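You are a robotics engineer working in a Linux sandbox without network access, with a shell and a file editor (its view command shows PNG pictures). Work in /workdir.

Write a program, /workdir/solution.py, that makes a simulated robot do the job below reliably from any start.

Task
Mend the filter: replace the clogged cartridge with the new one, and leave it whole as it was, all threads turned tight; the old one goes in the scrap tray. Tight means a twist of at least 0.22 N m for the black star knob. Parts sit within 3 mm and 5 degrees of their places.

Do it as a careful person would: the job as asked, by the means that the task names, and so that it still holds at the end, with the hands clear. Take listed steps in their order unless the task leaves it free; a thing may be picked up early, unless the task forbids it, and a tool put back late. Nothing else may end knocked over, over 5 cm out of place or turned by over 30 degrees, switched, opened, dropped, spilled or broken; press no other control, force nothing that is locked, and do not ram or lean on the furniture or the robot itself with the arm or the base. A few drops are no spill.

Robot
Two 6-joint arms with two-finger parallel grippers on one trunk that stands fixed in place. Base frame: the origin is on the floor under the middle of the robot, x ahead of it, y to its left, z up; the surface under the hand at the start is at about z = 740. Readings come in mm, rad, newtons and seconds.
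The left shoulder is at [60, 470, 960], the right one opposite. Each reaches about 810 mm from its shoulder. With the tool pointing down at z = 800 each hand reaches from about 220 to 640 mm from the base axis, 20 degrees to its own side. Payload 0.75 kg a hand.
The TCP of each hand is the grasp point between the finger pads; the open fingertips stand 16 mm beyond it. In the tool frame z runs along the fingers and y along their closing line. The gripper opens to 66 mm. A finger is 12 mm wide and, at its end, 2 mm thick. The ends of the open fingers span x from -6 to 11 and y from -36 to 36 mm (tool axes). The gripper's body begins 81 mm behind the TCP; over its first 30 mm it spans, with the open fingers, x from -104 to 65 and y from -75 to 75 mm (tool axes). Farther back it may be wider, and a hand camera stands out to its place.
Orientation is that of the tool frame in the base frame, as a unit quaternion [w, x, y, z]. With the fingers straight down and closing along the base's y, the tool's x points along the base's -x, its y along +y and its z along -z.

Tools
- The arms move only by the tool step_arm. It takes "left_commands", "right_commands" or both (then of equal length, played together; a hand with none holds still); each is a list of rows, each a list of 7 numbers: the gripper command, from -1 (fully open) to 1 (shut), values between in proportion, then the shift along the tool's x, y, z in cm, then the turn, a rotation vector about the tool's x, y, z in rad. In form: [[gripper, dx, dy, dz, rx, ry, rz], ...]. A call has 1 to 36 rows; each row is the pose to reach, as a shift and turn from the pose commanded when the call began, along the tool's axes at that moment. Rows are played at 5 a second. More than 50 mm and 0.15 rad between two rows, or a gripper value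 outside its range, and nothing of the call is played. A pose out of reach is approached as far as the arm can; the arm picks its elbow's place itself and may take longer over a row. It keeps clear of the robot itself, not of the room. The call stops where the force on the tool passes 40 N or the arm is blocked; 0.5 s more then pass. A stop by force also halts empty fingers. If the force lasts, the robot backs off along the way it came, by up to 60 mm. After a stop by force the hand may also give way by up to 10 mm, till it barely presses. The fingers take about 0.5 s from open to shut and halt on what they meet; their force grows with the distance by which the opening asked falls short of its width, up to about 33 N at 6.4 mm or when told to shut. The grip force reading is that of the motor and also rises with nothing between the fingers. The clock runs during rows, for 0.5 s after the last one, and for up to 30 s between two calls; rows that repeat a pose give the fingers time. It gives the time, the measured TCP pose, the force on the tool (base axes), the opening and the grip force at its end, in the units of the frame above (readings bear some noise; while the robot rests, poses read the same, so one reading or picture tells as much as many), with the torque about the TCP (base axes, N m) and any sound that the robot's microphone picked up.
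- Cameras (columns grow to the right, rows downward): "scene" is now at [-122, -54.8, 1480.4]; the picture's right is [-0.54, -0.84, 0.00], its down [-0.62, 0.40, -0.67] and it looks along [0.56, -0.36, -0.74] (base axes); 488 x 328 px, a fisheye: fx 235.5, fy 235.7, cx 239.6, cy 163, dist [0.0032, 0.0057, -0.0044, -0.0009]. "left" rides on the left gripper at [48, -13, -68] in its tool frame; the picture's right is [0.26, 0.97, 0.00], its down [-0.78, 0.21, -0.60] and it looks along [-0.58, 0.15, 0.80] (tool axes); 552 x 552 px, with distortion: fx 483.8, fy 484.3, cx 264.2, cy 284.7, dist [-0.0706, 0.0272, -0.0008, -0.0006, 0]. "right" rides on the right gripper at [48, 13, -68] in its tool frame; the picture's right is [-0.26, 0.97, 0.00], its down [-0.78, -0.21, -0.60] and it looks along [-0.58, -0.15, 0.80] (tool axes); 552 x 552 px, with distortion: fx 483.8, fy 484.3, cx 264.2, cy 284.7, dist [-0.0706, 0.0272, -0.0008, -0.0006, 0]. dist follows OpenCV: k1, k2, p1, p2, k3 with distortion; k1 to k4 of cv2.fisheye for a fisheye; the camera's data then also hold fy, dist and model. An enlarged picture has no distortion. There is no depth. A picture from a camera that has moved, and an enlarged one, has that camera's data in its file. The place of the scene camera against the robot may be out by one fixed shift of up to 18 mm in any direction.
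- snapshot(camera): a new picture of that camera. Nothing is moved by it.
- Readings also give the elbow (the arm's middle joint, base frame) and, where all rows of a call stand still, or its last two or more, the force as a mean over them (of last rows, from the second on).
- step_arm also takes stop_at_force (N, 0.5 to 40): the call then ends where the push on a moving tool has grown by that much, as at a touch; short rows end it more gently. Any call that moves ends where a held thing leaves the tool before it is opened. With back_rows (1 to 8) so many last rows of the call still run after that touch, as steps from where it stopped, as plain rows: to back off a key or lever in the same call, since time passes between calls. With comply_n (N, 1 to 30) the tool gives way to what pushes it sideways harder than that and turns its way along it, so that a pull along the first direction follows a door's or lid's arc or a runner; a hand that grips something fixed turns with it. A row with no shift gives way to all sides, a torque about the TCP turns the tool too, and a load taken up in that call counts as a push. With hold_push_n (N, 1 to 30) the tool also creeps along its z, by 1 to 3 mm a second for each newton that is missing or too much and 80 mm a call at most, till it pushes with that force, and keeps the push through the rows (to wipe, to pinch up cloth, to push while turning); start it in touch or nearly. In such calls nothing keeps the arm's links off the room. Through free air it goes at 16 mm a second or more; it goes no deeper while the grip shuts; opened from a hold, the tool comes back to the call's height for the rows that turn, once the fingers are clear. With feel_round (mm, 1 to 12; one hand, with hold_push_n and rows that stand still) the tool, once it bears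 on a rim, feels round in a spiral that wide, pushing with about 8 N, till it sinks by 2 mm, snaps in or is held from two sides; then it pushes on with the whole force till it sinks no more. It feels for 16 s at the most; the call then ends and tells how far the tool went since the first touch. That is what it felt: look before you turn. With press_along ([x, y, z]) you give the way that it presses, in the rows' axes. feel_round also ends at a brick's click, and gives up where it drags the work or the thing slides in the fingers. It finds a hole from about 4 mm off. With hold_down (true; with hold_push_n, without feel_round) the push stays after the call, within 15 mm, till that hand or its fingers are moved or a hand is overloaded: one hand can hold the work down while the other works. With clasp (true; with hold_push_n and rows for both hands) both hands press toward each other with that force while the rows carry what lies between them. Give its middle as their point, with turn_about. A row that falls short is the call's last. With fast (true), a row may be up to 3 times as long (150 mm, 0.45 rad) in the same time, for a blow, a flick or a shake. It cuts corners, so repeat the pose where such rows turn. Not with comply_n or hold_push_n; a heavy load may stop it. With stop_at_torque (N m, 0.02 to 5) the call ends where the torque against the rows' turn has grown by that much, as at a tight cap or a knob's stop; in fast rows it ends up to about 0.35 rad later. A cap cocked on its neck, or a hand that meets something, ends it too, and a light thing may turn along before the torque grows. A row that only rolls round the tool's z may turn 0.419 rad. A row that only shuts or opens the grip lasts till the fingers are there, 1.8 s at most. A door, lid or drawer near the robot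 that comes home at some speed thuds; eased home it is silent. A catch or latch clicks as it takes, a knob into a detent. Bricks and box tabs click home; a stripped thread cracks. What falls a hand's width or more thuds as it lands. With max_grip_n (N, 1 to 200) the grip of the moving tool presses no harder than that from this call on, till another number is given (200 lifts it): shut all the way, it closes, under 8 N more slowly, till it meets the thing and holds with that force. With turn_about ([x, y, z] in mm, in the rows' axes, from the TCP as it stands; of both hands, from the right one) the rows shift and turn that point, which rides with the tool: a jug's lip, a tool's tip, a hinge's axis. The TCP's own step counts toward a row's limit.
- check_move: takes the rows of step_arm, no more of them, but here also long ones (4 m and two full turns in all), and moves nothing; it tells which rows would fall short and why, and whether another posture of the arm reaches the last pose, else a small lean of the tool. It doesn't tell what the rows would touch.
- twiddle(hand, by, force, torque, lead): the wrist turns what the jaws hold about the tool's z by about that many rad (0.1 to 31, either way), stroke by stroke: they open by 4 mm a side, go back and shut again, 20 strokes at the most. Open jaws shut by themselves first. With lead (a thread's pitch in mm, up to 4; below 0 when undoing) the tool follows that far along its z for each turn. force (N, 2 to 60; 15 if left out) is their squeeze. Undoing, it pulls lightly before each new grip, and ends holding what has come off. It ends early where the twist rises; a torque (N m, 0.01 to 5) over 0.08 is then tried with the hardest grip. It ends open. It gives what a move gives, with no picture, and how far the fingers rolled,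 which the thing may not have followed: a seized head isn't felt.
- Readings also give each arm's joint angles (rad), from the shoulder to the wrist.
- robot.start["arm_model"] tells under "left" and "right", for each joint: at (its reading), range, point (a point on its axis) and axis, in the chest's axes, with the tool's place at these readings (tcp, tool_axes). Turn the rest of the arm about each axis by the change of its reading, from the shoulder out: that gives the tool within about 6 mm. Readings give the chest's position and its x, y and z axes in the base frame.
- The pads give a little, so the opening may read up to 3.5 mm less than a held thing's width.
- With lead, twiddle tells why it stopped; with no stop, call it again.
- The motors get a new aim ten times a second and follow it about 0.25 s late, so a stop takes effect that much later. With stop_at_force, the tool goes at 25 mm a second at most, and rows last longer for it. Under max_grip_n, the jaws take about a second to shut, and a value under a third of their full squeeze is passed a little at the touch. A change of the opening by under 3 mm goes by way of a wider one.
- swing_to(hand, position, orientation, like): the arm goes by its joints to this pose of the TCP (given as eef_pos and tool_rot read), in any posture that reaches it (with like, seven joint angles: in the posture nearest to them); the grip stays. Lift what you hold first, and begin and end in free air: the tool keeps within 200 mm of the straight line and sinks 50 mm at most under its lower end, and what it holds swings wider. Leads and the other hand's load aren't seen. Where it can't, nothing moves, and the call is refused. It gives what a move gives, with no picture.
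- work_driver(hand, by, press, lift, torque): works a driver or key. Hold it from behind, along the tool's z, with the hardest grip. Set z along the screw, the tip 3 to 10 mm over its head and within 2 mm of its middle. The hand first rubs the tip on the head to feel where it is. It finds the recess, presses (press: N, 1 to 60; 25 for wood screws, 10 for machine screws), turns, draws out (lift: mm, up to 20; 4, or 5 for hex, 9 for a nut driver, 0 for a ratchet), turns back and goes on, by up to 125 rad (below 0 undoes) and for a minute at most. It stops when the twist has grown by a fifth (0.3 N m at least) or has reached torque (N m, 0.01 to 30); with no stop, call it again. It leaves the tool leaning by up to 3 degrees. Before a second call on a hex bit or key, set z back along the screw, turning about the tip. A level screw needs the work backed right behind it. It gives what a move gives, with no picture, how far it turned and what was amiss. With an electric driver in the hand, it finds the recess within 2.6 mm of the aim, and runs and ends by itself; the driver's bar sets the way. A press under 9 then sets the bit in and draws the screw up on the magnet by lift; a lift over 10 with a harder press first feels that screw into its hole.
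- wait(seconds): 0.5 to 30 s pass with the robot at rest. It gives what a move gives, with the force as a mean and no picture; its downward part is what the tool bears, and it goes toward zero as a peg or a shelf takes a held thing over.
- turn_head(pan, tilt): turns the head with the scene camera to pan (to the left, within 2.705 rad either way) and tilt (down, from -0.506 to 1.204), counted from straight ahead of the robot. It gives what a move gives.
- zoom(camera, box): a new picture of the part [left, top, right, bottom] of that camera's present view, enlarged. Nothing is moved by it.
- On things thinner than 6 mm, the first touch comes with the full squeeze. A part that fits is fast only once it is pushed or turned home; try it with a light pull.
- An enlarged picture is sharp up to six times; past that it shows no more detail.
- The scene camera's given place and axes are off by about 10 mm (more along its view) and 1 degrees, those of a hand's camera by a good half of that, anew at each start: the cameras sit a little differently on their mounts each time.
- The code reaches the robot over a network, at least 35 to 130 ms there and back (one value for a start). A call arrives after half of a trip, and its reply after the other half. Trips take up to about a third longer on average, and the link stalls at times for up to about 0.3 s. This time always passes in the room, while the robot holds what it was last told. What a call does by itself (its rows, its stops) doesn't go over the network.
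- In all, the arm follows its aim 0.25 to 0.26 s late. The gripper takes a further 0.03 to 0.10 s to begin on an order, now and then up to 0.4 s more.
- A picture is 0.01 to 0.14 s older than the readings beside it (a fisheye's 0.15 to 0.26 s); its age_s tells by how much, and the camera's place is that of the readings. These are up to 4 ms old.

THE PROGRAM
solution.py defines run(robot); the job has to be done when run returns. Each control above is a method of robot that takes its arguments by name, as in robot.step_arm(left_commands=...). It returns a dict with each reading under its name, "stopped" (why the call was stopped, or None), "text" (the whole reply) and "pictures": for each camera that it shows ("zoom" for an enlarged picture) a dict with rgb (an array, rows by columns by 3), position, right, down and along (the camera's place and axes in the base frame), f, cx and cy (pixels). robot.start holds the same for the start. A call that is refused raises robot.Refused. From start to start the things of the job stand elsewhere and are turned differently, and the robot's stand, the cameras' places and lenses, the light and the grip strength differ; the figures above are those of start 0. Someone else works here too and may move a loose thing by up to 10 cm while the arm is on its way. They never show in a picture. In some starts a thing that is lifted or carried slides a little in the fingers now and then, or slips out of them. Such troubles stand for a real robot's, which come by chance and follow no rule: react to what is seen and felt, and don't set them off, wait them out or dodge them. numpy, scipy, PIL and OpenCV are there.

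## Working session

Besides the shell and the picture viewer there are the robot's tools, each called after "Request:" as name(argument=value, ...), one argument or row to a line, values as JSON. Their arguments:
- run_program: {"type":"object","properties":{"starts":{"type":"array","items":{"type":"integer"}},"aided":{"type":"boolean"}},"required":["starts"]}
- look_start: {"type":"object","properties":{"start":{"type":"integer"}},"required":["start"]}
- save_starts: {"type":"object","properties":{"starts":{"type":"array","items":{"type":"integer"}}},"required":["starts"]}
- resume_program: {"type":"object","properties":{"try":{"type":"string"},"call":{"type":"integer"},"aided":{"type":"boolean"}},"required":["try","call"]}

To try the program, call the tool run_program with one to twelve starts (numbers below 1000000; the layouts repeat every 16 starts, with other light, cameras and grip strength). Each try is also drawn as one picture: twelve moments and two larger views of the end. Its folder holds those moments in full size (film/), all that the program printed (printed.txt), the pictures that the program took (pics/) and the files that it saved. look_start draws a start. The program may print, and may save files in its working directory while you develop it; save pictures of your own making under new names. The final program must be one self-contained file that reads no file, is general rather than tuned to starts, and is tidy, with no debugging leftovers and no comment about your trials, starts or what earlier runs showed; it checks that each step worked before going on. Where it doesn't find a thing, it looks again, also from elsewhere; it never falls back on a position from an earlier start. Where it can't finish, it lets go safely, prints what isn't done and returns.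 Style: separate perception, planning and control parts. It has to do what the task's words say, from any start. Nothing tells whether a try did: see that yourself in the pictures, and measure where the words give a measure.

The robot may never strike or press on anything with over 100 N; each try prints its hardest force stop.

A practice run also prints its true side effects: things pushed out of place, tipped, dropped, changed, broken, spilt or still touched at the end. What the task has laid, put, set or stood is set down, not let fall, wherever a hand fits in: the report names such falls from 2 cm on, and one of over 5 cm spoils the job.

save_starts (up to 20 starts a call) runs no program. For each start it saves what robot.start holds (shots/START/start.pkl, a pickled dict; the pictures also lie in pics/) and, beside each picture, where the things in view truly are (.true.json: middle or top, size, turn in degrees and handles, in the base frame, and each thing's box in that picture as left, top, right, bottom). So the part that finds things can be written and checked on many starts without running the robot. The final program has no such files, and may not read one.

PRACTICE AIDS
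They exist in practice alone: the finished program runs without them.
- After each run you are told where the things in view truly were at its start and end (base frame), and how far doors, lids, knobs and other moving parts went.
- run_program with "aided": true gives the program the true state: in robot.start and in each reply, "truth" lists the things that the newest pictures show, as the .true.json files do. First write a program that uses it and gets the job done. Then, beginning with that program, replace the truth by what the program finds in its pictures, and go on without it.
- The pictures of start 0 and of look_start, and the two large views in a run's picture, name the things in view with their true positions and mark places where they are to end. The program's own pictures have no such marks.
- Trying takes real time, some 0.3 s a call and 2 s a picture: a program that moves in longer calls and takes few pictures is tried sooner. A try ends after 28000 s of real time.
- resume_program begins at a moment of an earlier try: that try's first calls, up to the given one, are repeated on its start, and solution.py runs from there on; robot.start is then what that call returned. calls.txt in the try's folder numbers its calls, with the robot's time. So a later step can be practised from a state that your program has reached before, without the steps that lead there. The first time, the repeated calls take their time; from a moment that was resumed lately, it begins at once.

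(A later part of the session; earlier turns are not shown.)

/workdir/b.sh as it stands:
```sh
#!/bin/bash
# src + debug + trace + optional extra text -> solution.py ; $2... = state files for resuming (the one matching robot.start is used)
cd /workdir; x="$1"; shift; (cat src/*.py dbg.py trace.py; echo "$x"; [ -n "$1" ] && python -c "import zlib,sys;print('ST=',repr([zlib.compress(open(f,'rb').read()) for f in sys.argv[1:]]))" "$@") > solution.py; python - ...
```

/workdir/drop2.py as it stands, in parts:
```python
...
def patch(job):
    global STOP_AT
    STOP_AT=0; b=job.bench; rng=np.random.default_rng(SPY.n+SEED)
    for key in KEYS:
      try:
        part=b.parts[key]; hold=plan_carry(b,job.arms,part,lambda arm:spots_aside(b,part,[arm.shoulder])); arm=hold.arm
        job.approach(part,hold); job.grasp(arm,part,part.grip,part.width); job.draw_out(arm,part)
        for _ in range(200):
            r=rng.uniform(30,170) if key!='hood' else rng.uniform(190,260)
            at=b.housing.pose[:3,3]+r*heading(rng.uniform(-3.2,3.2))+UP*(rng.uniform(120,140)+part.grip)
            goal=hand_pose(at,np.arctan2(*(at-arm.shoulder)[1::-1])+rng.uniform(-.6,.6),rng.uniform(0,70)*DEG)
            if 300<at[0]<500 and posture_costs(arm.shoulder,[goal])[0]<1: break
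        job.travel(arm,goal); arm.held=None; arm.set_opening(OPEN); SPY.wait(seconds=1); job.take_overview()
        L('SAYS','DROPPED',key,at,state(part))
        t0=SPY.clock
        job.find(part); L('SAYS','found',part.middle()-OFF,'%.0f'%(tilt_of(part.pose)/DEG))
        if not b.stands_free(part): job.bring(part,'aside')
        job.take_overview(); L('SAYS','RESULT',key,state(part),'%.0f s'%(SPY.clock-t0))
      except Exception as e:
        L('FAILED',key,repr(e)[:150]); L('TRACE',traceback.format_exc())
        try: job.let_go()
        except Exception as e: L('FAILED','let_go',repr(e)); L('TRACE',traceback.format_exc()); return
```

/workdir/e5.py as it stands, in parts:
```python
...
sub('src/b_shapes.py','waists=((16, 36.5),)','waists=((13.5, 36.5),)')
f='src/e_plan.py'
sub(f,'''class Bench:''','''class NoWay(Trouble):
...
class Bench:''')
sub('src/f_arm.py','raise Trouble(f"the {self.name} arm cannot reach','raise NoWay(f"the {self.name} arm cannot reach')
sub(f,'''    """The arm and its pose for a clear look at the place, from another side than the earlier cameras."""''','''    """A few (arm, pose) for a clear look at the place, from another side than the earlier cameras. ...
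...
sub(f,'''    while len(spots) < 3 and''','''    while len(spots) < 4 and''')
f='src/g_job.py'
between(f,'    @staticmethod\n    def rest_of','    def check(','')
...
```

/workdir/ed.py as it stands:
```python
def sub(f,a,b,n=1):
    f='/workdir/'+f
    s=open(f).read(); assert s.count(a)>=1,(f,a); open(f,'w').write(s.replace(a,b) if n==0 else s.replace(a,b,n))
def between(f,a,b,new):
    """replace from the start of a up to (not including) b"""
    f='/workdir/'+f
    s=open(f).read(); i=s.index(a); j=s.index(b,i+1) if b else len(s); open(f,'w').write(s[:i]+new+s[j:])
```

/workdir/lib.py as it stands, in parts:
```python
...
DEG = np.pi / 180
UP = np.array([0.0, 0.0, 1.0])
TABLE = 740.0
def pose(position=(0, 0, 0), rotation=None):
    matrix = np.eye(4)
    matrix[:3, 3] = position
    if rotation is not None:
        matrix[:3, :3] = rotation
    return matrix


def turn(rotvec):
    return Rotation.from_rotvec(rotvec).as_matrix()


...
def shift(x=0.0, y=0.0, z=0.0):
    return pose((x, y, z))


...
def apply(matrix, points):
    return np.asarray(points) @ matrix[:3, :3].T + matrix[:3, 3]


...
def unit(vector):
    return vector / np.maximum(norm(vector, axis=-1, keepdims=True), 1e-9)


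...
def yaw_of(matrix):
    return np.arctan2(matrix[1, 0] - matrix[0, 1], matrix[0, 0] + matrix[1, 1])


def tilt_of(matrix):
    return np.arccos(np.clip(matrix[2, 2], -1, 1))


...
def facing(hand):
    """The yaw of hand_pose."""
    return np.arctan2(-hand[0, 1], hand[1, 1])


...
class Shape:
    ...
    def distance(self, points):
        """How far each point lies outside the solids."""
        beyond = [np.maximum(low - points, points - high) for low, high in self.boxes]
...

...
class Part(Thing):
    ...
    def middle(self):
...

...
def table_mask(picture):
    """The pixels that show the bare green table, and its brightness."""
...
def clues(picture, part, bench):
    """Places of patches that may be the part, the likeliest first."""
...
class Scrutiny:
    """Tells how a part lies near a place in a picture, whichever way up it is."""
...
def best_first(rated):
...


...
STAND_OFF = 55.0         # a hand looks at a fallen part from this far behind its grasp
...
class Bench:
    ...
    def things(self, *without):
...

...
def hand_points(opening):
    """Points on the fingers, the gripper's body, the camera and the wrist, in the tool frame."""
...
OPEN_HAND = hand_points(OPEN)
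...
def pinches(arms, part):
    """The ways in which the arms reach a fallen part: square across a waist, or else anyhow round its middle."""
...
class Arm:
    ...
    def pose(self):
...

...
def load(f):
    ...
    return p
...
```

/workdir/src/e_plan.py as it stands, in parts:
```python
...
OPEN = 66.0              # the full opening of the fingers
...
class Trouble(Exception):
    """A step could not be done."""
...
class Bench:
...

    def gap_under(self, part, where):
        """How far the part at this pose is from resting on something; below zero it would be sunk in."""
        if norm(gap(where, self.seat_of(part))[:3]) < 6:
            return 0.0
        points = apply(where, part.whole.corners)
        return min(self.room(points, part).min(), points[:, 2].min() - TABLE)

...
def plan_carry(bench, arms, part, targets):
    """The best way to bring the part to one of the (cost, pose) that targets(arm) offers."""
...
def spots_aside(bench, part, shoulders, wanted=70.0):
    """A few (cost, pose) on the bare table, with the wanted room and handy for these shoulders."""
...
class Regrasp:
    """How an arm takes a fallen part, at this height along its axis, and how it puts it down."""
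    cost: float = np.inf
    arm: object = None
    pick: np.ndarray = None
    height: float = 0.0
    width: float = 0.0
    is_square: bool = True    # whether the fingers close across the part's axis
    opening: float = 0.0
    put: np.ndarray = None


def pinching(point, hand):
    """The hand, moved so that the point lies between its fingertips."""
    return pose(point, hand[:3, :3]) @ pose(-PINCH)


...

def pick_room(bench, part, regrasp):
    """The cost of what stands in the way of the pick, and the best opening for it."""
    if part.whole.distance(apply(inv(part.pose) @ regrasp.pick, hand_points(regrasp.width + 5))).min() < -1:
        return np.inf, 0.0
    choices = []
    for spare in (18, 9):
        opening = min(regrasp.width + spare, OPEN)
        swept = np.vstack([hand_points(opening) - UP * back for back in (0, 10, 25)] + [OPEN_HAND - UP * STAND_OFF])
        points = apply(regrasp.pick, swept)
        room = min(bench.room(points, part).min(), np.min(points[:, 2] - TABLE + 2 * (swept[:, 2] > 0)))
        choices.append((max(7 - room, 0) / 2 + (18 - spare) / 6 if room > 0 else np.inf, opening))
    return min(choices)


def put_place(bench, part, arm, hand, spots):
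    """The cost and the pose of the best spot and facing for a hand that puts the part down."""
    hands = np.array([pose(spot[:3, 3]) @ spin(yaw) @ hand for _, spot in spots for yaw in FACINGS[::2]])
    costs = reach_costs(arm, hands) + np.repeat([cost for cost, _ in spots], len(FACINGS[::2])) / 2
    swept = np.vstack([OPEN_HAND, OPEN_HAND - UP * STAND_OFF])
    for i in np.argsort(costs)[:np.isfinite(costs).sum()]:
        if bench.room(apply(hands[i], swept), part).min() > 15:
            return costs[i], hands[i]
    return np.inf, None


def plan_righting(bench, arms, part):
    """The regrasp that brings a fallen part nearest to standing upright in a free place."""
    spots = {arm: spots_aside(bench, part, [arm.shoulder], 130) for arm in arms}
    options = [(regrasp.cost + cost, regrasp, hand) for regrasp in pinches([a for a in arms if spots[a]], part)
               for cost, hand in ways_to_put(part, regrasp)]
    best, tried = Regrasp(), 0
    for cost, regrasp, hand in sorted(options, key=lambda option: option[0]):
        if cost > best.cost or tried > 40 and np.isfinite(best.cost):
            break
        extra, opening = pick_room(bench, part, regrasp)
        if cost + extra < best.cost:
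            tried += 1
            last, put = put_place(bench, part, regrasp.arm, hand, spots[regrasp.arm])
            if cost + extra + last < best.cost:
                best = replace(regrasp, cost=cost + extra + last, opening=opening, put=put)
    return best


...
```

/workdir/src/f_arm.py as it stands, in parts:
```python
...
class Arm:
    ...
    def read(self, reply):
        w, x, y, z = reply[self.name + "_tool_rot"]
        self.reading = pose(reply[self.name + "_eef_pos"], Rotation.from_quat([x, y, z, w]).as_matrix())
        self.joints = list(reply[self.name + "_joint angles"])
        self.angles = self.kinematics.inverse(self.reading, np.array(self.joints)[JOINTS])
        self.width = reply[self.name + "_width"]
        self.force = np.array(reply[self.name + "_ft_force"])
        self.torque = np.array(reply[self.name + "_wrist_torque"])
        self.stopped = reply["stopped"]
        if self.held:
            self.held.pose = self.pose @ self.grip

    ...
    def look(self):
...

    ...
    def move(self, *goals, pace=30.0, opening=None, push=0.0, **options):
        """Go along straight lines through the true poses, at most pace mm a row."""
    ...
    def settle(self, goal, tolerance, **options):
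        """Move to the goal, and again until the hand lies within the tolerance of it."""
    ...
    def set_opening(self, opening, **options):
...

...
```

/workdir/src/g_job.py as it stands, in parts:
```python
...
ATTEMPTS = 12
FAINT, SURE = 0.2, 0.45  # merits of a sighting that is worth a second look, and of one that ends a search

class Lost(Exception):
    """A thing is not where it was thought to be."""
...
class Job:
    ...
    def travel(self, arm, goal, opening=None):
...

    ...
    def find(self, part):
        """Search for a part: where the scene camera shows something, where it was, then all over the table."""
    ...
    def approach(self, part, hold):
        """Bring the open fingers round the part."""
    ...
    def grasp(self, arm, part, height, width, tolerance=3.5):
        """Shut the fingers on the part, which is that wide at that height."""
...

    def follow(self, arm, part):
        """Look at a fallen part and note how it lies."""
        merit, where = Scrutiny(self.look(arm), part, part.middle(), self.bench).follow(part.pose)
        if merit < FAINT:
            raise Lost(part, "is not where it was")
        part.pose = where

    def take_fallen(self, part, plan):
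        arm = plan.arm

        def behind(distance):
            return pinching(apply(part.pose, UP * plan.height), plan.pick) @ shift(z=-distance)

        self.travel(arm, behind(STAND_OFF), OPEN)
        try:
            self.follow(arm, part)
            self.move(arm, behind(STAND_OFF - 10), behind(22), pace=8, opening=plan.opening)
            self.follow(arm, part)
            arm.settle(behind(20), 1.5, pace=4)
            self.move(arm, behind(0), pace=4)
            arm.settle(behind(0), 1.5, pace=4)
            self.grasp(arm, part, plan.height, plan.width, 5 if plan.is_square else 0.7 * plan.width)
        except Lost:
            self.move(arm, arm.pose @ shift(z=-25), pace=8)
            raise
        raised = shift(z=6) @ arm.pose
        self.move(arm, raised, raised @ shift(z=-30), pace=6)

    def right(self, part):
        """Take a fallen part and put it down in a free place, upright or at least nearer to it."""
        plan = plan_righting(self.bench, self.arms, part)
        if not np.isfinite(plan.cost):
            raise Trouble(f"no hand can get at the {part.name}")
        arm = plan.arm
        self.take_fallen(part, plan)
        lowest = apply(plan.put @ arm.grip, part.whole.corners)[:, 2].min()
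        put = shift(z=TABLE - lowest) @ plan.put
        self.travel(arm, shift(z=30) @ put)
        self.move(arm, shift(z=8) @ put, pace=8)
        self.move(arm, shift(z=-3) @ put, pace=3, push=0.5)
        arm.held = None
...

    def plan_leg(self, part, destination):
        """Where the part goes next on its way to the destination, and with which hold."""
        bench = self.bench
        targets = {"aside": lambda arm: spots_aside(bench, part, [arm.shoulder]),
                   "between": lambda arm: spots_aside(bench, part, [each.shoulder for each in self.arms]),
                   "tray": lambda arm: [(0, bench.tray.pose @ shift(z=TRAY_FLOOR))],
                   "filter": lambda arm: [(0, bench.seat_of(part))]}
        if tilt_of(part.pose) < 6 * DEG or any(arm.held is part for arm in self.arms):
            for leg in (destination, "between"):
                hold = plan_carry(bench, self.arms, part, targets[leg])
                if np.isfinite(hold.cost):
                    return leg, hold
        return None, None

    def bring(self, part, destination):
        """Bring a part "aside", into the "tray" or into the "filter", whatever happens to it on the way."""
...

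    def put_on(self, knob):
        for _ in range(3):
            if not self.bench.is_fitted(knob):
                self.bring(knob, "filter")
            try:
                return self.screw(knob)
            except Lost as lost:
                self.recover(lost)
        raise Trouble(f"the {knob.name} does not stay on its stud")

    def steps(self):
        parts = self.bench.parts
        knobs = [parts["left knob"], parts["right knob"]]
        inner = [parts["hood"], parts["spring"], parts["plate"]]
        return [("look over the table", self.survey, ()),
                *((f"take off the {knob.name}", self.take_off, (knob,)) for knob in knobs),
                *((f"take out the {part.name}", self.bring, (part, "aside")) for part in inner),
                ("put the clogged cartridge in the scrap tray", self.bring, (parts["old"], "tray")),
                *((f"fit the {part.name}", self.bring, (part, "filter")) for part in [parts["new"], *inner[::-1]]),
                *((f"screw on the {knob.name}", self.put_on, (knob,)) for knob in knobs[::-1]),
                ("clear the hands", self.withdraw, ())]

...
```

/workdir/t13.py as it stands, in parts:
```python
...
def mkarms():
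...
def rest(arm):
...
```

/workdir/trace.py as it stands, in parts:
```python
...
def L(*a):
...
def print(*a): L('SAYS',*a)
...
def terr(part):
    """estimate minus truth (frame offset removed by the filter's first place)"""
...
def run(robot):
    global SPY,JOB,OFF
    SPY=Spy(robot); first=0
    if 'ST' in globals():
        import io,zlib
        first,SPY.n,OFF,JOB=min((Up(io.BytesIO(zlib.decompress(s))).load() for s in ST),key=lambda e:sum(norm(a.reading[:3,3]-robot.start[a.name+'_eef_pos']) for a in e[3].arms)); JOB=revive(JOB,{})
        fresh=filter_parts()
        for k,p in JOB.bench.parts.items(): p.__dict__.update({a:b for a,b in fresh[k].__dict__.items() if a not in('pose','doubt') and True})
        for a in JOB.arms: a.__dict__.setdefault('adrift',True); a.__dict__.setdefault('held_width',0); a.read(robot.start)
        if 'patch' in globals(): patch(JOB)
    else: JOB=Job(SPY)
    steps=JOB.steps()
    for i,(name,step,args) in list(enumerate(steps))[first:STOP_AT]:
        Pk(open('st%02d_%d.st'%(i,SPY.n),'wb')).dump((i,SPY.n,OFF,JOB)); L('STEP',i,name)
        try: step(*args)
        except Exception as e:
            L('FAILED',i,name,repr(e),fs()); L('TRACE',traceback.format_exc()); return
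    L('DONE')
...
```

View /workdir/tmp/a.png

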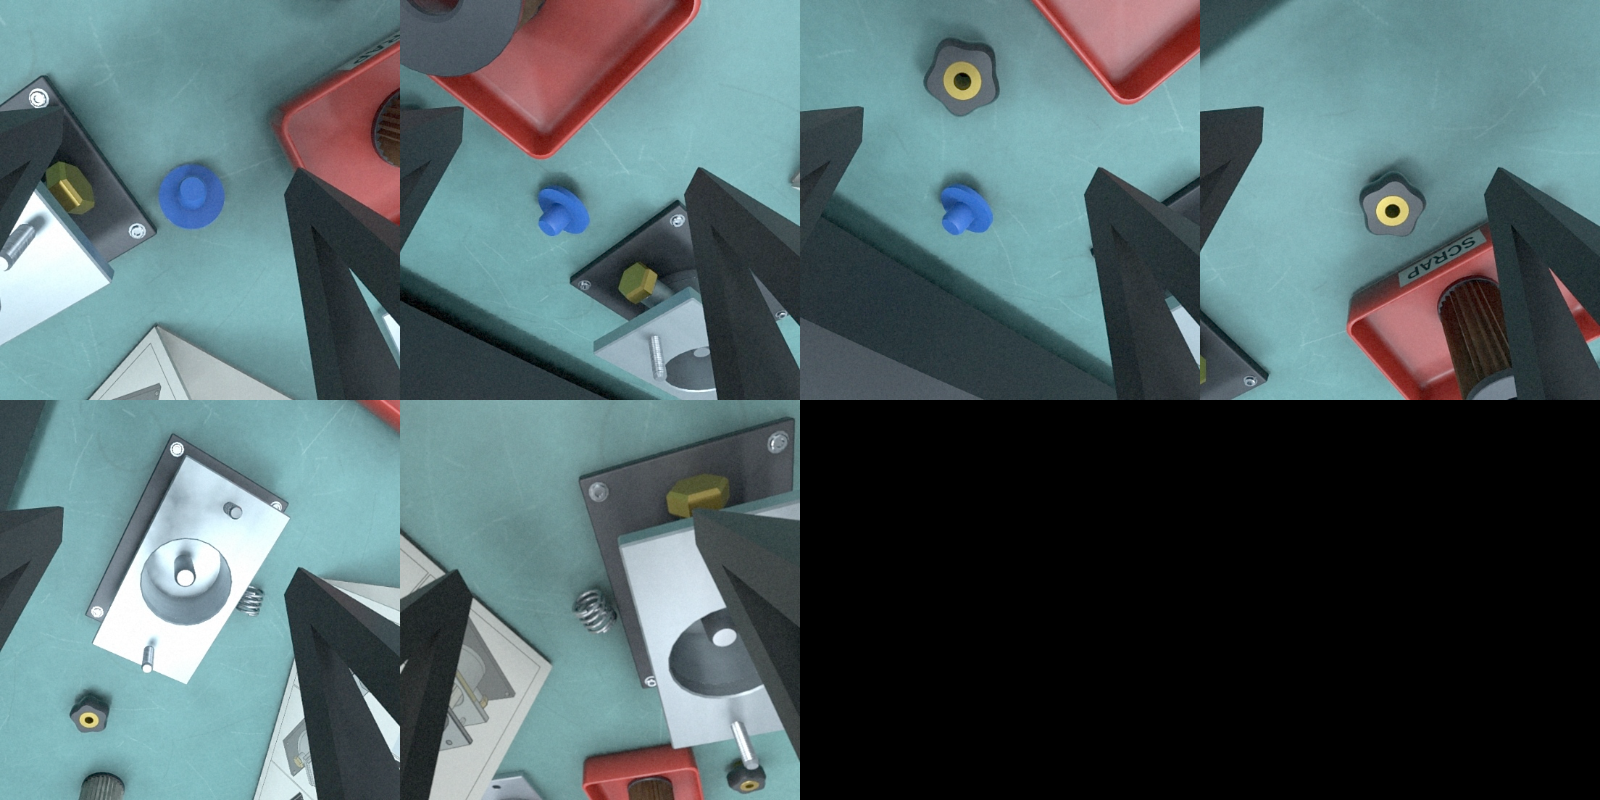

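```bash
cd /workdir && export OMP_NUM_THREADS=1 OPENBLAS_NUM_THREADS=1 && cat > t15.py <<'E'
from t13 import *
p=load('runs/040_start14/p0362.pkl'); b=p.bench; arms=mkarms()
for a in arms: rest(a)
q=b.parts['spring']; c=np.array([378.7,18.4,750.]); ax=unit(c-[376.2,29.1,750]); q.pose=pose(c-11*ax,turn(np.cross(UP,ax)*np.pi/2))
print([(t.name,t.pose[:3,3],yaw_of(t.pose)/DEG) for t in b.things()])
out=[]
for r in pinches(arms,q):
    own=q.whole.distance(apply(inv(q.pose)@r.pick,hand_points(r.width+5))).min()
    op=r.width+9; sw=np.vstack([hand_points(op)-UP*k for k in (0,10,25)]+[OPEN_HAND-UP*STAND_OFF]); P=apply(r.pick,sw)
    ds=[(t.shape.distance(apply(inv(t.pose),P)),t.name) for t in b.things(q)]+[(P[:,2]-TABLE+2*(sw[:,2]>0),'table')]
    d,n=min(ds,key=lambda e:e[0].min()); out.append((min(d.min(),own+1),r.arm.name,r.is_square,180-tilt_of(r.pick)/DEG,facing(r.pick)/DEG,r.width,own,n,sw[d.argmin()]))
for o in sorted(out,key=lambda o:-o[0])[:14]: print('%.1f %s %s lean %.0f facing %.0f w %.0f own %.1f %s %s'%o)
E
python t15.py
```

```text
[('housing', array([306.7,  20.2, 740. ]), np.float64(1.1480810135080115)), ('scrap tray', array([381. , 271.1, 740. ]), np.float64(0.24244530498980962)), ('leaflet', array([ 510.6, -147.8,  740. ]), np.float64(22.0)), ('robot', array([0., 0., 0.]), np.float64(0.0)), ('clogged cartridge', array([379.9, 271.7, 746.1]), np.float64(30.987792869879552)), ('new cartridge', array([ 357. , -261.1,  740. ]), np.float64(-8.107354598480243e-07)), ('pressure plate', array([306.7,  20.2, 845. ]), np.float64(1.1480810135080115)), ('spring', array([376.2,  29.1, 750. ]), np.float64(0.0)), ('hood', array([540. , 280.1, 740.6]), np.float64(1.4341016256620596)), ('left knob', array([260.4, 178.7, 741.1]), np.float64(-51.48235077938549)), ('right knob',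 array([ 301.4, -158.4,  740. ]), np.float64(-36.28234508919332))]
-1.2 right True lean 10 facing -80 w 21 own 4.3 housing [  9.  -17.2  16. ]
-1.4 right False lean 20 facing -169 w 24 own 2.6 pressure plate [-75.8 -45.  -91. ]
-1.4 right True lean 10 facing -70 w 21 own 4.1 housing [  9.  -17.2  16. ]
-1.4 right True lean 10 facing 110 w 21 own 3.3 housing [-2.  17.2 16. ]
-1.4 right True lean 10 facing -70 w 21 own 4.0 housing [  9.  -17.2  16. ]
-1.5 left True lean 10 facing 110 w 21 own 4.2 housing [-2.  17.2 16. ]
-1.5 left True lean 10 facing -70 w 21 own 3.6 housing [  9.  -17.2  16. ]
-1.5 right True lean 40 facing -79 w 21 own 3.3 housing [  1.4 -46.6 -65. ]
-1.5 left True lean 10 facing -80 w 21 own 4.0 housing [ 19.4 -40.3 -46. ]
-1.5 right True lean 30 facing 103 w 21 own 3.5 leaflet [-47.7 -75.  -81. ]
-1.5 right True lean 20 facing -79 w 21 own 4.1 leaflet [ 65.  75. -81.]
-1.7 left False lean 10 facing 180 w 23 own 3.0 pressure plate [ -47.7   15.  -106. ]
-1.7 right False lean 10 facing 180 w 23 own 3.0 pressure plate [ -47.7   15.  -106. ]
-1.7 right True lean 10 facing -80 w 21 own 4.3 housing [ 19.4 -40.3 -36. ]
```

```bash
cd /workdir && export OMP_NUM_THREADS=1 OPENBLAS_NUM_THREADS=1 && python - <<'E'
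import glob,pickle,numpy as np
for d in sorted(glob.glob('runs/02[4-9]*')+glob.glob('runs/03*')):
    seq={}
    for f in sorted(glob.glob(d+'/p0*.pkl')):
        try: T=pickle.load(open(f,'rb'))['truth']
        except Exception: continue
        for t in T:
            if 'tilt' in t and 20<t['tilt']<170 and t['centre'][2]<790: seq.setdefault((t['name'],round(t['tilt']/10)),[]).append((f[-8:-4],t['centre'],t['tilt']))
    for k,v in seq.items():
        if len(v)>1: print(d,k[0],v[0],v[min(3,len(v)-1)],v[-1])
E
grep -h "slipped" runs/02[0-7]*/log.txt | sed 's/.*again: //' | sort | uniq -c
```

```text
runs/027_start15 pressure plate ('0206', [288.0, -137.0, 754.0], 128) ('0209', [288.0, -137.0, 754.0], 128) ('0211', [288.0, -137.0, 754.0], 128)
runs/028_start9 black star knob ('0197', [504.0, -64.0, 755.0], 42) ('0202', [504.0, -64.0, 755.0], 42) ('0289', [512.0, -59.0, 755.0], 40)
runs/028_start9 filter spring ('0247', [613.0, 121.0, 751.0], 90) ('0252', [613.0, 121.0, 751.0], 90) ('0289', [613.0, 121.0, 751.0], 90)
runs/028_start9 cartridge ('0267', [447.0, -74.0, 765.0], 90) ('0272', [447.0, -74.0, 765.0], 90) ('0289', [446.0, -71.0, 765.0], 90)
runs/029_start9 black star knob ('0217', [211.0, 54.0, 755.0], 39) ('0222', [211.0, 54.0, 755.0], 39) ('0300', [211.0, 54.0, 755.0], 39)
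runs/029_start9 cartridge ('0295', [464.0, -21.0, 765.0], 90) ('0300', [464.0, -21.0, 765.0], 90) ('0300', [464.0, -21.0, 765.0], 90)
runs/029_start9 filter hood ('0295', [339.0, -317.0, 775.0], 127) ('0300', [348.0, -320.0, 776.0], 131) ('0300', [348.0, -320.0, 776.0], 131)
runs/030_start10 black star knob ('0194', [586.0, -529.0, 755.0], 40) ('0199', [586.0, -529.0, 755.0], 40) ('0290', [586.0, -529.0, 755.0], 40)
runs/030_start10 filter spring ('0249', [327.0, 145.0, 751.0], 90) ('0254', [327.0, 145.0, 751.0], 90) ('0290', [327.0, 145.0, 751.0], 90)
runs/031_start12 filter spring ('0248', [444.0, -74.0, 751.0], 90) ('0253', [444.0, -74.0, 751.0], 90) ('0278', [444.0, -74.0, 751.0], 90)
runs/031_start12 cartridge ('0267', [369.0, -126.0, 765.0], 90) ('0272', [369.0, -126.0, 765.0], 90) ('0278', [369.0, -126.0, 765.0], 90)
runs/032_start14 black star knob ('0189', [474.0, -74.0, 761.0], 130) ('0194', [474.0, -74.0, 761.0], 130) ('0270', [475.0, -74.0, 761.0], 127)
runs/032_start14 cartridge ('0244', [325.0, -118.0, 765.0], 90) ('0249', [325.0, -118.0, 765.0], 90) ('0270', [325.0, -118.0, 765.0], 90)
runs/032_start14 filter hood ('0265', [296.0, 280.0, 775.0], 128) ('0270', [296.0, 280.0, 775.0], 128) ('0270', [296.0, 280.0, 775.0], 128)
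runs/033_start22 cartridge ('0287', [485.0, 8.0, 767.0], 94) ('0292', [485.0, 8.0, 767.0], 94) ('0310', [485.0, 8.0, 767.0], 94)
runs/037_start9 black star knob ('0198', [616.0, -112.0, 759.0], 90) ('0203', [616.0, -112.0, 759.0], 90) ('0403', [535.0, -101.0, 758.0], 90)
runs/037_start9 pressure plate ('0279', [432.0, -247.0, 754.0], 128) ('0291', [432.0, -247.0, 754.0], 128) ('0417', [432.0, -247.0, 754.0], 128)
runs/037_start9 filter spring ('0290', [417.0, 103.0, 751.0], 90) ('0295', [417.0, 103.0, 751.0], 90) ('0320', [471.0, 440.0, 751.0], 90)
runs/037_start9 cartridge ('0352', [495.0, -171.0, 765.0], 90) ('0357', [495.0, -171.0, 765.0], 90) ('0361', [495.0, -171.0, 765.0], 90)
runs/038_start10 black star knob ('0215', [483.0, -433.0, 758.0], 90) ('0221', [483.0, -433.0, 758.0], 90) ('0223', [483.0, -433.0, 758.0], 90)
runs/039_start12 black star knob ('0211', [430.0, 434.0, 758.0], 90) ('0217', [430.0, 434.0, 758.0], 90) ('0357', [326.0, 216.0, 758.0], 90)
      1     raise Lost(part, "slipped out of the fingers")
      1 <run_path>.Lost: the pressure plate slipped out of the fingers
      1 the clogged cartridge slipped out of the fingers.
      1 the left knob slipped out of the fingers.
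      1 the pressure plate slipped out of the fingers.
      1 the right knob slipped out of the fingers.
```

```bash
cd /workdir && export OMP_NUM_THREADS=1 OPENBLAS_NUM_THREADS=1 && python - <<'E'
from ed import *
between('src/e_plan.py','def pick_room','def put_place','''def pick_room(bench, part, regrasp):
    """The cost of what stands in the way of the pick, the best opening, and how far the fingers stop short."""
    if part.whole.distance(apply(inv(part.pose) @ regrasp.pick, hand_points(regrasp.width + 5))).min() < -1:
        return np.inf, 0.0, 0.0
    choices = []
    for spare, short in ((18, 0), (9, 0), (9, 4)):
        opening = min(regrasp.width + spare, OPEN)
        swept = np.vstack([hand_points(opening) - UP * back for back in (short, 12, 25)] + [OPEN_HAND - UP * STAND_OFF])
        points = apply(regrasp.pick, swept)
        room = min(bench.room(points, part).min(), np.min(points[:, 2] - TABLE + 2 * (swept[:, 2] > 0)))
        if room > -2.5:
            choices.append((max(7 - room, 0) / 2 + 25 * max(-room, 0) + (18 - spare) / 6 + 2 * short, opening, short))
        if room > 7 or room < -9:
            break
    return min(choices, default=(np.inf, 0.0, 0.0))


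''')
sub('src/e_plan.py','''        extra, opening = pick_room(bench, part, regrasp)''','''        extra, opening, short = pick_room(bench, part, regrasp)''')
sub('src/e_plan.py','''opening=opening, put=put)''','''opening=opening, short=short, put=put)''')
sub('src/e_plan.py','''    opening: float = 0.0
    put: np.ndarray = None
''','''    opening: float = 0.0
    short: float = 0.0
    put: np.ndarray = None

    def behind(self, part, distance):
        """The hand's pose this far behind the grasp, for the part as it now lies."""
        return pinching(apply(part.pose, UP * self.height), self.pick) @ shift(z=-distance)
''')
sub('src/e_plan.py','''    def gap_under(self''','''    def is_in_tray(self, part):
        x, y, z = apply(inv(self.tray.pose), part.middle())
        return abs(x) < 35 and abs(y) < 55 and z < 50

    def gap_under(self''')
sub('src/f_arm.py','''        self.stopped = reply["stopped"]
''','''        self.stopped, self.clock = reply["stopped"], reply["clock"]
''')
between('src/g_job.py','    def follow(self','    def plan_leg','''    def follow(self, arm, part):
        """Look at a fallen part, which may have rolled on, and note how it lies."""
        picture, last = self.look(arm), part.middle()
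        sightings = []
        for place in [last, *clues(picture, part, self.bench)[:2]]:
            start = pose((place - last) * [1, 1, 0]) @ part.pose
            sightings = best_first([*sightings, Scrutiny(picture, part, place, self.bench).follow(start)])
            if sightings[0][0] > SURE:
                break
        if sightings[0][0] < FAINT:
            raise Lost(part, "is not where it was")
        part.pose = sightings[0][1]

    def reach_fallen(self, part):
        """Plan a regrasp and bring the hand behind the part; again if the part has moved meanwhile."""
        for _ in range(4):
            plan, before = plan_righting(self.bench, self.arms, part), part.middle()
            if not np.isfinite(plan.cost):
                raise Trouble(f"no hand can get at the {part.name}")
            self.travel(plan.arm, plan.behind(part, STAND_OFF), OPEN)
            self.follow(plan.arm, part)
            if norm(part.middle() - before) < 15:
                break
        return plan

    def take_fallen(self, part, plan):
        arm = plan.arm
        try:
            self.move(arm, plan.behind(part, STAND_OFF - 10), plan.behind(part, 24), pace=8, opening=plan.opening)
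            self.follow(arm, part)
            before, then = part.middle(), arm.clock
            arm.settle(plan.behind(part, 22), 1.5, pace=4)
            self.follow(arm, part)
            # A part that is still rolling is met where it will be when the fingers shut.
            rolled = (part.middle() - before) * [1, 1, 0]
            if norm(rolled) > 2.5:
                part.pose = pose(rolled * min(6 / (arm.clock - then), 2.5)) @ part.pose
            self.move(arm, plan.behind(part, 18), plan.behind(part, plan.short), pace=4)
            arm.settle(plan.behind(part, plan.short), 1.5, pace=4)
            self.grasp(arm, part, plan.height, plan.width, 5 if plan.is_square else 0.7 * plan.width)
        except Lost:
            self.move(arm, arm.pose @ shift(z=-25), pace=8)
            raise
        raised = shift(z=6) @ arm.pose
        self.move(arm, raised, raised @ shift(z=-30), pace=6)

    def right(self, part):
        """Take a fallen part and put it down in a free place, upright or at least nearer to it."""
        plan = self.reach_fallen(part)
        arm = plan.arm
        self.take_fallen(part, plan)
        lowest = apply(plan.put @ arm.grip, part.whole.corners)[:, 2].min()
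        put = shift(z=TABLE - lowest) @ plan.put
        self.travel(arm, shift(z=30) @ put)
        self.move(arm, shift(z=8) @ put, pace=8)
        self.move(arm, shift(z=-3) @ put, pace=3, push=0.5)
        arm.held = None
        arm.set_opening(min(plan.width + 25, OPEN))
        self.move(arm, shift(z=3) @ arm.pose @ shift(z=-20), arm.pose @ shift(z=-STAND_OFF), pace=7)
        self.find(part)

''')
sub('src/g_job.py','''    def put_on(self, knob):''','''    def scrap(self, part):
        try:
            self.bring(part, "tray")
        except Trouble:
            if any(arm.held for arm in self.arms) or not self.bench.is_in_tray(part):
                raise

    def put_on(self, knob):''')
sub('src/g_job.py','''self.bring, (parts["old"], "tray")),''','''self.scrap, (parts["old"],)),''')
sub('src/g_job.py','FAINT, SURE = 0.2, 0.45','FAINT, SURE = 0.2, 0.4 ')
sub('drop2.py','''        job.approach(part,hold); job.grasp''','''        try: job.approach(part,hold)
        except Lost as e:
            L('SAYS','first',e); job.find(part); L('SAYS',terr(part)); hold=plan_carry(b,job.arms,part,lambda arm:spots_aside(b,part,[arm.shoulder])); arm=hold.arm; job.approach(part,hold)
        job.grasp''')
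sub('trace.py',"a.__dict__.setdefault('held_width',0);","a.__dict__.setdefault('held_width',0);")
E
./lib.sh; cat >> t15.py <<'E'
p0=load('runs/040_start14/p0352.pkl'); b.overview=p0; b.bare=table_mask(p0)[0]; b.parts['plate'].pose=None
t0=time.time(); r=plan_righting(b,arms,q); print(r.cost,r.short,r.opening,r.is_square,180-tilt_of(r.pick)/DEG,time.time()-t0)
E
python t15.py | tail -1; grep -n "clock" runs/036_start8/calls.txt | head -3; python -c "
import pickle;print(list(pickle.load(open('shots/0/start.pkl','rb'))))"; grep -B1 -A3 "FAILED" runs/038_start10/log.txt runs/039_start12/log.txt | cut -c1-170 | head -20
./b.sh "$(cat drop2.py)
KEYS=('plate',)*6; SEED=3" runs/027_start{9,10,12,14,16,22}/st07_*.st runs/036_start8/st07*.st
```

```text
48.97471850409322 0 30.4 True 39.99999999999997 13.392635583877563
['stopped', 'text', 'clock', 'left_eef_pos', 'left_tool_rot', 'left_ft_force', 'left_wrist_torque', 'left_width', 'left_gripper_force', 'left_joint angles', 'left_elbow', 'right_eef_pos', 'right_tool_rot', 'right_ft_force', 'right_wrist_torque', 'right_width', 'right_gripper_force', 'right_joint angles', 'right_elbow', 'chest position', 'chest axes', 'head pan, tilt', 'pictures', 'arm_model']
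runs/038_start10/log.txt- 266  719    loc 0.98/196/2 [ 0.  -0.1 -0.   0.   0.   0. ]
runs/038_start10/log.txt: 266  719 FAILED spring Lost('the spring is not where it was')
runs/038_start10/log.txt- 266  719 TRACE Traceback (most recent call last):
runs/038_start10/log.txt-  File "solution.py", line 2337, in patch
runs/038_start10/log.txt-    job.approach(part,hold); job.grasp(arm,part,part.grip,part.width); job.draw_out(arm,part)
--
runs/039_start12/log.txt- 240  687    loc 0.97/97/1 [ 0.1  0.   0.   0.  -0.  -0. ]
runs/039_start12/log.txt: 240  687 FAILED plate Lost('the pressure plate is not where it was')
runs/039_start12/log.txt- 240  687 TRACE Traceback (most recent call last):
runs/039_start12/log.txt-  File "solution.py", line 2337, in patch
runs/039_start12/log.txt-    job.approach(part,hold); job.grasp(arm,part,part.grip,part.width); job.draw_out(arm,part)
```

Request:
resume_program(
  try="027_start14",
  call=174,
  aided=true,
)

```text
start 14: the program ran to its end; ended at 2563 s after 690 calls; force stops 6, the hardest at 51 N; side effects: none; picture: runs/041_start14/film.png
truly, at the start (base frame, mm): cartridge middle [361.0, -263.0, 782.0], turned -127.0 degrees; filter hood middle [315.0, 20.0, 853.0], turned -90.0 degrees; black star knob middle [315.0, 78.0, 830.0], turned -90.0 degrees; black star knob middle [315.0, -38.0, 830.0], turned -90.0 degrees; scrap top [395.0, 270.0, 744.0], turned -90.0 degrees; scrap tray middle [395.0, 270.0, 755.0], turned -90.0 degrees; leaflet middle [595.0, -100.0, 873.0], turned -69.0 degrees
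truly, at the end (base frame, mm): cartridge middle [361.0, -263.0, 782.0], turned -127.0 degrees; pressure plate middle [302.0, 10.0, 803.0], turned -51.0 degrees; filter spring middle [405.0, -140.0, 751.0], turned -112.0 degrees; filter hood middle [552.0, 277.0, 783.0], turned -90.0 degrees; black star knob middle [267.0, 179.0, 752.0], turned 19.0 degrees; black star knob middle [306.0, -158.0, 752.0], turned -5.0 degrees; clogged cartridge middle [394.0, 270.0, 786.0], turned -60.0 degrees; scrap top [396.0, 270.0, 744.0], turned -90.0 degrees; leaflet middle [595.0, -100.0, 873.0], turned -69.0 degrees; scrap tray middle [396.0, 270.0, 755.0], turned -90.0 degrees
.1  1.5] tilt 0
191    HEARD heard: thud
194 SAYS DROPPED plate [428.   17.5 906.6] [([438.0, -14.0, 754.0], 128)]
200 SAYS found [439.5 -11.6 754. ] 128
246 SAYS RESULT plate [([389.0, -440.0, 754.0], 0)] 150 s
257    HEARD heard: thud
260 SAYS DROPPED plate [300.8 178.7 902.6] [([325.0, 157.0, 754.0], 128)]
265 SAYS found [323.3 158.3 753.9] 127
309 SAYS RESULT plate [([403.0, 438.0, 754.0], 0)] 124 s
321 SAYS DROPPED plate [301.1  68.7 904.9] [([299.0, 20.0, 803.0], 93)]
330 SAYS found [296.6  22.7 815.8] 90
345 SAYS Looking again: the pressure plate was not gripped.
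373 SAYS Looking again: the pressure plate was not gripped.
461 SAYS Looking again: the pressure plate was not gripped.
489 SAYS Looking again: the pressure plate was not gripped.
581 SAYS Looking again: the pressure plate was not gripped.
606 SAYS Looking again: the pressure plate was not gripped.
634 SAYS Looking again: the pressure plate was not gripped.
726 SAYS Looking again: the pressure plate was not gripped.
755 FAILED plate Trouble('the right hand was stopped in row 6 (right hand): the force on the tool passed its limit at 48 N (the readings are from after the stop); the 
757 SAYS The right hand stays where it is: the right hand was stopped in row 4 (right hand): the force on the tool passed its limit at 44 N (the readings are from after the stop); the commanded pose is now the measured one.
760 SAYS first the pressure plate is not where it was
770 SAYS err [-3.7  3.6 11.2] tilt 97
773 FAILED plate Lost('the pressure plate is not where it was')
776 SAYS The right hand stays where it is: the right hand was stopped in row 6 (right hand): the force on the tool passed its limit at 40 N (the readings are from after the stop); the commanded pose is now the measured one.
777 FAILED plate NoWay('the right arm cannot reach [ 425. -360.  886.]')
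779 SAYS Looking again: the pressure plate is not where it was.
851 SAYS The right hand stays where it is: the right hand was stopped in row 6 (right hand): the force on the tool passed its limit at 40 N (the readings are from after the stop); the commanded pose is now the measured one.
852 FAILED plate NoWay('the right arm cannot reach [ 424. -359.  885.]')
854 SAYS Looking again: the pressure plate is not where it was.
864 SAYS The right hand stays where it is: the right hand was stopped in row 5 (right hand): the force on the tool passed its limit at 51 N (the readings are from after the stop); the commanded pose is now the measured one.
864 DONE
```

```bash
cd /workdir; grep -v "   loc" runs/041_start14/log.txt | grep -vE "^ +(File|~|\^|self\.|r=f|raise|job\.|arm\.|try:|if not|return|angles)" | cut -c1-185 | awk '($1>=194 && $1<=246) || ($1>=321 && $1<=376) || $1>=726' | grep -v "0.00 $" | head -120
```

```text
 194  560 SAYS DROPPED plate [428.   17.5 906.6] [([438.0, -14.0, 754.0], 128)]
 200  578   examine [424.3 -10.8 750.6] 0.73 [431.3 -11.4 754. ] tilt 128
 200  578   found pressure plate  [440.7  -5.8 762.7] err [ 1.5  2.4 -0. ] tilt 128
 200  578 SAYS found [439.5 -11.6 754. ] 128
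 203  602    follow tilt 128 err [ 0.7  2.6 -0.5] tilt 128
 203  602   RIGHT pressure plate tilt 128 right cost 58.7 pitch 4 -> 4 facing 109 -> 19 14.0 False 39.579992184931484 [ 440.  -420.   762.6] to tilt 128
 205  604    follow tilt 128 err [ 0.4  2.1 -0. ] tilt 128
 208  608    follow tilt 128 err [0.5 2.1 0. ] tilt 128
 211  614   grasped 29.0 err [1.5 2.1 0. ] tilt 128
 215  627    push 0.5 miss [1.7 1.  2.8] F [-0.1 -0.8  3.7] err [ 8.8  1.  -0.3] tilt 128
 223  647   examine [ 441.3 -423.3  750.7] 0.76 [ 442.8 -424.4  753. ] tilt 128
 223  647   found pressure plate 0.00/0/0 0.00/0/0 [ 448.3 -434.   761.6] err [10.1  1.4 -1. ] tilt 127
 225  658    follow tilt 127 err [ 8.6  2.5 -1.2] tilt 127
 225  658   RIGHT pressure plate tilt 127 right cost 15.3 pitch 35 -> -41 facing -60 -> -0 10 True 55 [ 380.  -440.   760.6] to tilt 51
 227  660    follow tilt 127 err [ 9.1  2.4 -1. ] tilt 127
 229  662    follow tilt 127 err [ 8.6  2.4 -1. ] tilt 127
 232  669   grasped 36.0 err [ 8.6  2.4 -1. ] tilt 128
 236  682    push 0.5 miss [ 1.9 -0.5  2.2] F [-1.4  0.3  6.8] err [ 8.5 -0.7 -0.3] tilt 52
 244  702   examine [ 387.6 -437.3  749.9] 0.75 [ 391.  -441.2  754.6] tilt 0
 244  702   found pressure plate 0.00/0/0 0.00/0/0 [ 391.  -441.2  740.6] err [10.2 -1.4  0.6] tilt 0
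 246  710 SAYS RESULT plate [([389.0, -440.0, 754.0], 0)] 150 s
 246  710   approach pressure plate right cost 0.5 pitch 0 facing 7 -> [ 400. -380.  740.] 15
 321  890 SAYS DROPPED plate [301.1  68.7 904.9] [([299.0, 20.0, 803.0], 93)]
 326  905   examine [286.5  17.8 819.4] 0.38 [286.4  22.6 819. ] tilt 99
 330  921   examine [306.7  20.2 847. ] 0.49 [288.3  22.9 815.8] tilt 90
 330  921   found pressure plate  [301.2  28.4 815.9] err [-2.4  2.7 12.8] tilt 93
 330  921 SAYS found [296.6  22.7 815.8] 90
 333  955    follow tilt 91 err [-3.2 -2.7  8.6] tilt 93
 333  955   RIGHT pressure plate tilt 91 right cost 23.1 pitch -35 -> 43 facing -150 -> 105 21 True 22.5 [ 440.  -420.   771.2] to tilt 14
 335  958    follow tilt 91 err [-1.8 -3.6  6.6] tilt 93
 337  961    follow tilt 92 err [-1.1 -2.6  3.9] tilt 93
 342  969    settle [-2.6  3.   9.8] None
 345  974 SAYS Looking again: the pressure plate was not gripped.
 351  996   examine [286.5  17.8 819.4] 0.37 [285.9  22.  819.8] tilt 96
 355 1013   examine [306.7  20.2 847. ] 0.51 [287.9  22.1 814.5] tilt 93
 355 1013   found pressure plate  [300.3  28.7 815.3] err [-2.8  1.9 11.5] tilt 93
 358 1037    follow tilt 92 err [-7.7 -1.5  7.8] tilt 93
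 358 1037   RIGHT pressure plate tilt 92 right cost 25.7 pitch 20 -> -41 facing 30 -> -0 10 True 46 [ 360. -440.  757.] to tilt 31
 360 1040    follow tilt 87 err [-6.6 -1.   6.9] tilt 93
 365 1050    follow tilt 83 err [-3.6  2.1 15.3] tilt 93
 370 1062    settle [-2.  -1.8 -1. ] None
 373 1068 SAYS Looking again: the pressure plate was not gripped.
 726 2082 SAYS Looking again: the pressure plate was not gripped.
 732 2103   examine [287.1  11.3 819.6] 0.32 [299.2  23.1 815.6] tilt 96
 736 2120   examine [306.7  20.2 847. ] 0.41 [289.6  16.  822.9] tilt 97
 736 2120   found pressure plate  [301.4  23.4 824.6] err [-4.1  4.8 19.9] tilt 97
 739 2138    follow tilt 93 err [-9.1 -1.7  7.2] tilt 97
 741 2173    follow tilt 95 err [-12.2   3.5  17.7] tilt 97
 741 2173   RIGHT pressure plate tilt 95 right cost 48.1 pitch 3 -> 3 facing 99 -> -6 14.0 False 48.634524003480124 [ 440.  -420.   766.8] to tilt 95
 743 2177    follow tilt 93 err [-11.4  -4.9   7. ] tilt 97
 747 2191    settle [-5.1  0.7 -2. ] None
 748 2191    follow tilt 97 err [-8.1 -8.3  7.2] tilt 97
 753 2209    settle [-4.  -0.5 -0.8] None
 754 2215   grasped 24.7 err [-6.7 -7.6  8.2] tilt 100
 755 2217    STOP stopped in row 6 (right hand): the force on the tool passed its limit at 48 N (the readings are from after the
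 755 2217 FAILED plate Trouble('the right hand was stopped in row 6 (right hand): the force on the tool passed its limit at 48 N (the readings are from after the stop); the 
 755 2217 TRACE Traceback (most recent call last):
<run_path>.Trouble: the right hand was stopped in row 6 (right hand): the force on the tool passed its limit at 48 N (the readings are from after the stop); the commanded pose is now th
 755 2217   set down right cost 2.7 pitch -2 facing 103 -> [ 420. -360.  740.] 15
 757 2219    STOP stopped in row 4 (right hand): the force on the tool passed its limit at 44 N (the readings are from after the
 757 2219 SAYS The right hand stays where it is: the right hand was stopped in row 4 (right hand): the force on the tool passed its limit at 44 N (the readings are from after the stop);
 757 2219   approach pressure plate right cost 2.7 pitch -3 facing 103 -> [ 300. -360.  740.] 0
 760 2224    grip 0.31/70/5 0.34/70/8 [ 0. -0.  0. -0. -0. -0.] w 65.8 err [ -5.7 -12.5  69.2] tilt 97
 760 2224 SAYS first the pressure plate is not where it was
 766 2244   examine [287.6  10.8 819.9] 0.36 [300.4  18.  817.2] tilt 97
 770 2261   examine [306.7  20.2 847. ] 0.45 [290.   13.8 814.2] tilt 91
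 770 2261   found pressure plate  [299.4  24.2 814.5] err [-3.7  3.6 11.2] tilt 97
 770 2261 SAYS err [-3.7  3.6 11.2] tilt 97
 770 2261   approach pressure plate right cost 2.8 pitch -3 facing -0 -> [ 420. -360.  740.] 15
 773 2274    grip 0.23/71/1 0.30/70/8 [ 0. -0.  0. -0. -0. -0.] w 65.8 err [ 0.6 13.4 76.4] tilt 97
 773 2274 FAILED plate Lost('the pressure plate is not where it was')
 773 2274 TRACE Traceback (most recent call last):
<run_path>.Lost: the pressure plate is not where it was
During handling of the above exception, another exception occurred:
Traceback (most recent call last):
<run_path>.Lost: the pressure plate is not where it was
 773 2274   set down right cost 2.8 pitch -3 facing -0 -> [ 420. -360.  740.] 15
 775 2280    grip 0.01/69/3 0.10/70/1 [ 0. -0.  0. -0. -0. -0.] w 65.8 err [ 129.7 -371.8  -20.7] tilt 97
 776 2283    STOP stopped in row 6 (right hand): the force on the tool passed its limit at 40 N (the readings are from after the
 776 2283 SAYS The right hand stays where it is: the right hand was stopped in row 6 (right hand): the force on the tool passed its limit at 40 N (the readings are from after the stop);
 776 2283   approach pressure plate right cost inf pitch -57 facing 11 -> [ 420. -360.  740.] -180
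 777 2284 FAILED plate NoWay('the right arm cannot reach [ 425. -360.  886.]')
 777 2284 TRACE Traceback (most recent call last):
<run_path>.NoWay: the right arm cannot reach [ 425. -360.  886.]
 779 2291    grip 0.09/70/3 0.11/70/1 [ 0. -0.  0. -0. -0. -0.] w 65.8 err [ 129.6 -371.4   25.7] tilt 97
 779 2291 SAYS Looking again: the pressure plate is not where it was.
 785 2309   examine [287.6  10.8 819.9] 0.38 [289.4  14.  818.6] tilt 95
 789 2326   examine [306.7  20.2 847. ] 0.39 [290.6  14.2 815.5] tilt 96
 792 2338    grip 0.04/71/0 0.09/70/4 [ 0. -0.  0. -0. -0. -0.] w 65.8 err [  37.7 -382.2   49.1] tilt 97
 794 2343    grip 0.13/70/3 0.07/70/2 [ 0. -0.  0. -0. -0. -0.] w 65.8 err [ 188.7 -383.2   46.7] tilt 97
 796 2349    grip 0.20/71/9 0.27/70/4 [ 0. -0.  0. -0. -0. -0.] w 65.8 err [  38.7 -247.    49.4] tilt 97
 798 2355    grip 0.06/71/1 0.04/70/1 [ 0. -0.  0. -0. -0. -0.] w 65.8 err [  43.2 -518.1   49.6] tilt 97
 800 2361    grip 0.10/70/2 0.16/70/0 [ 0. -0.  0. -0. -0. -0.] w 65.8 err [ 155.6 -263.5   46. ] tilt 97
 802 2367    grip 0.04/71/1 0.09/70/1 [ 0. -0.  0. -0. -0. -0.] w 65.8 err [ 191.4 -517.4   49.8] tilt 97
 804 2374    grip 0.06/71/2 0.07/70/1 [ 0. -0.  0. -0. -0. -0.] w 65.8 err [-108.8 -397.2   52. ] tilt 97
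 806 2380    grip 0.03/71/1 0.06/70/0 [ 0. -0.  0. -0. -0. -0.] w 65.8 err [ -95.7 -274.9   52. ] tilt 97
 808 2387    grip 0.06/71/2 0.09/70/4 [ 0. -0.  0. -0. -0. -0.] w 65.8 err [-100.6 -507.    50.7] tilt 97
 810 2395    grip 0.04/71/1 0.09/70/0 [ 0. -0.  0. -0. -0. -0.] w 65.8 err [  44.8 -112.9   45.4] tilt 97
 812 2401    grip 0.20/70/1 0.21/70/8 [ 0. -0.  0. -0. -0. -0.] w 65.8 err [ 135.  -161.5   48.5] tilt 97
 814 2406    grip 0.04/71/0 0.10/70/1 [ 0. -0.  0. -0. -0. -0.] w 65.8 err [ -94.3 -122.5   49.1] tilt 97
 816 2413    grip 0.10/70/13 0.20/70/3 [ 0. -0.  0. -0. -0. -0.] w 65.8 err [ 51.4 -19.8  45. ] tilt 97
 818 2421    grip 0.33/70/1 0.39/71/14 [ 0. -0.  0. -0. -0. -0.] w 65.8 err [-45.2 -64.9 106.7] tilt 97
 820 2426    grip 0.27/70/1 0.29/70/3 [ 0. -0.  0. -0. -0. -0.] w 65.8 err [ 64.  -59.7 104.4] tilt 97
 820 2426   examine [390.  75. 750.] 0.30 [306.8   7.5 817.7] tilt 84
 829 2459   examine [240.  75. 750.] 0.37 [298.7  20.9 818.1] tilt 96
 847 2507   found pressure plate 0.00/0/0 0.00/0/0 [300.4  24.1 816.9] err [-3.2  4.  12.5] tilt 97
 847 2507   set down right cost 3.0 pitch 1 facing -0 -> [ 420. -360.  740.] 15
 850 2517    grip 0.03/68/0 0.09/70/1 [ 0. -0.  0. -0. -0. -0.] w 65.8 err [ 126.2 -371.2  -19.6] tilt 97
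 851 2520    STOP stopped in row 6 (right hand): the force on the tool passed its limit at 40 N (the readings are from after the
 851 2520 SAYS The right hand stays where it is: the right hand was stopped in row 6 (right hand): the force on the tool passed its limit at 40 N (the readings are from after the stop);
 851 2520   approach pressure plate right cost inf pitch -57 facing 11 -> [ 420. -360.  740.] -180
 852 2521 FAILED plate NoWay('the right arm cannot reach [ 424. -359.  885.]')
 852 2521 TRACE Traceback (most recent call last):
<run_path>.NoWay: the right arm cannot reach [ 424. -359.  885.]
 854 2528    grip 0.06/70/0 0.10/70/4 [ 0. -0.  0. -0. -0. -0.] w 65.8 err [ 133.  -364.9   24.6] tilt 97
 854 2528 SAYS Looking again: the pressure plate is not where it was.
 860 2546   examine [287.6  10.7 819.9] 0.41 [289.2  15.5 817.4] tilt 95
 860 2546   found pressure plate  [299.5  24.9 818.5] err [-4.5  5.3 14.4] tilt 97
 860 2546   set down right cost 2.4 pitch -10 facing 0 -> [ 300. -360.  740.] 15
```

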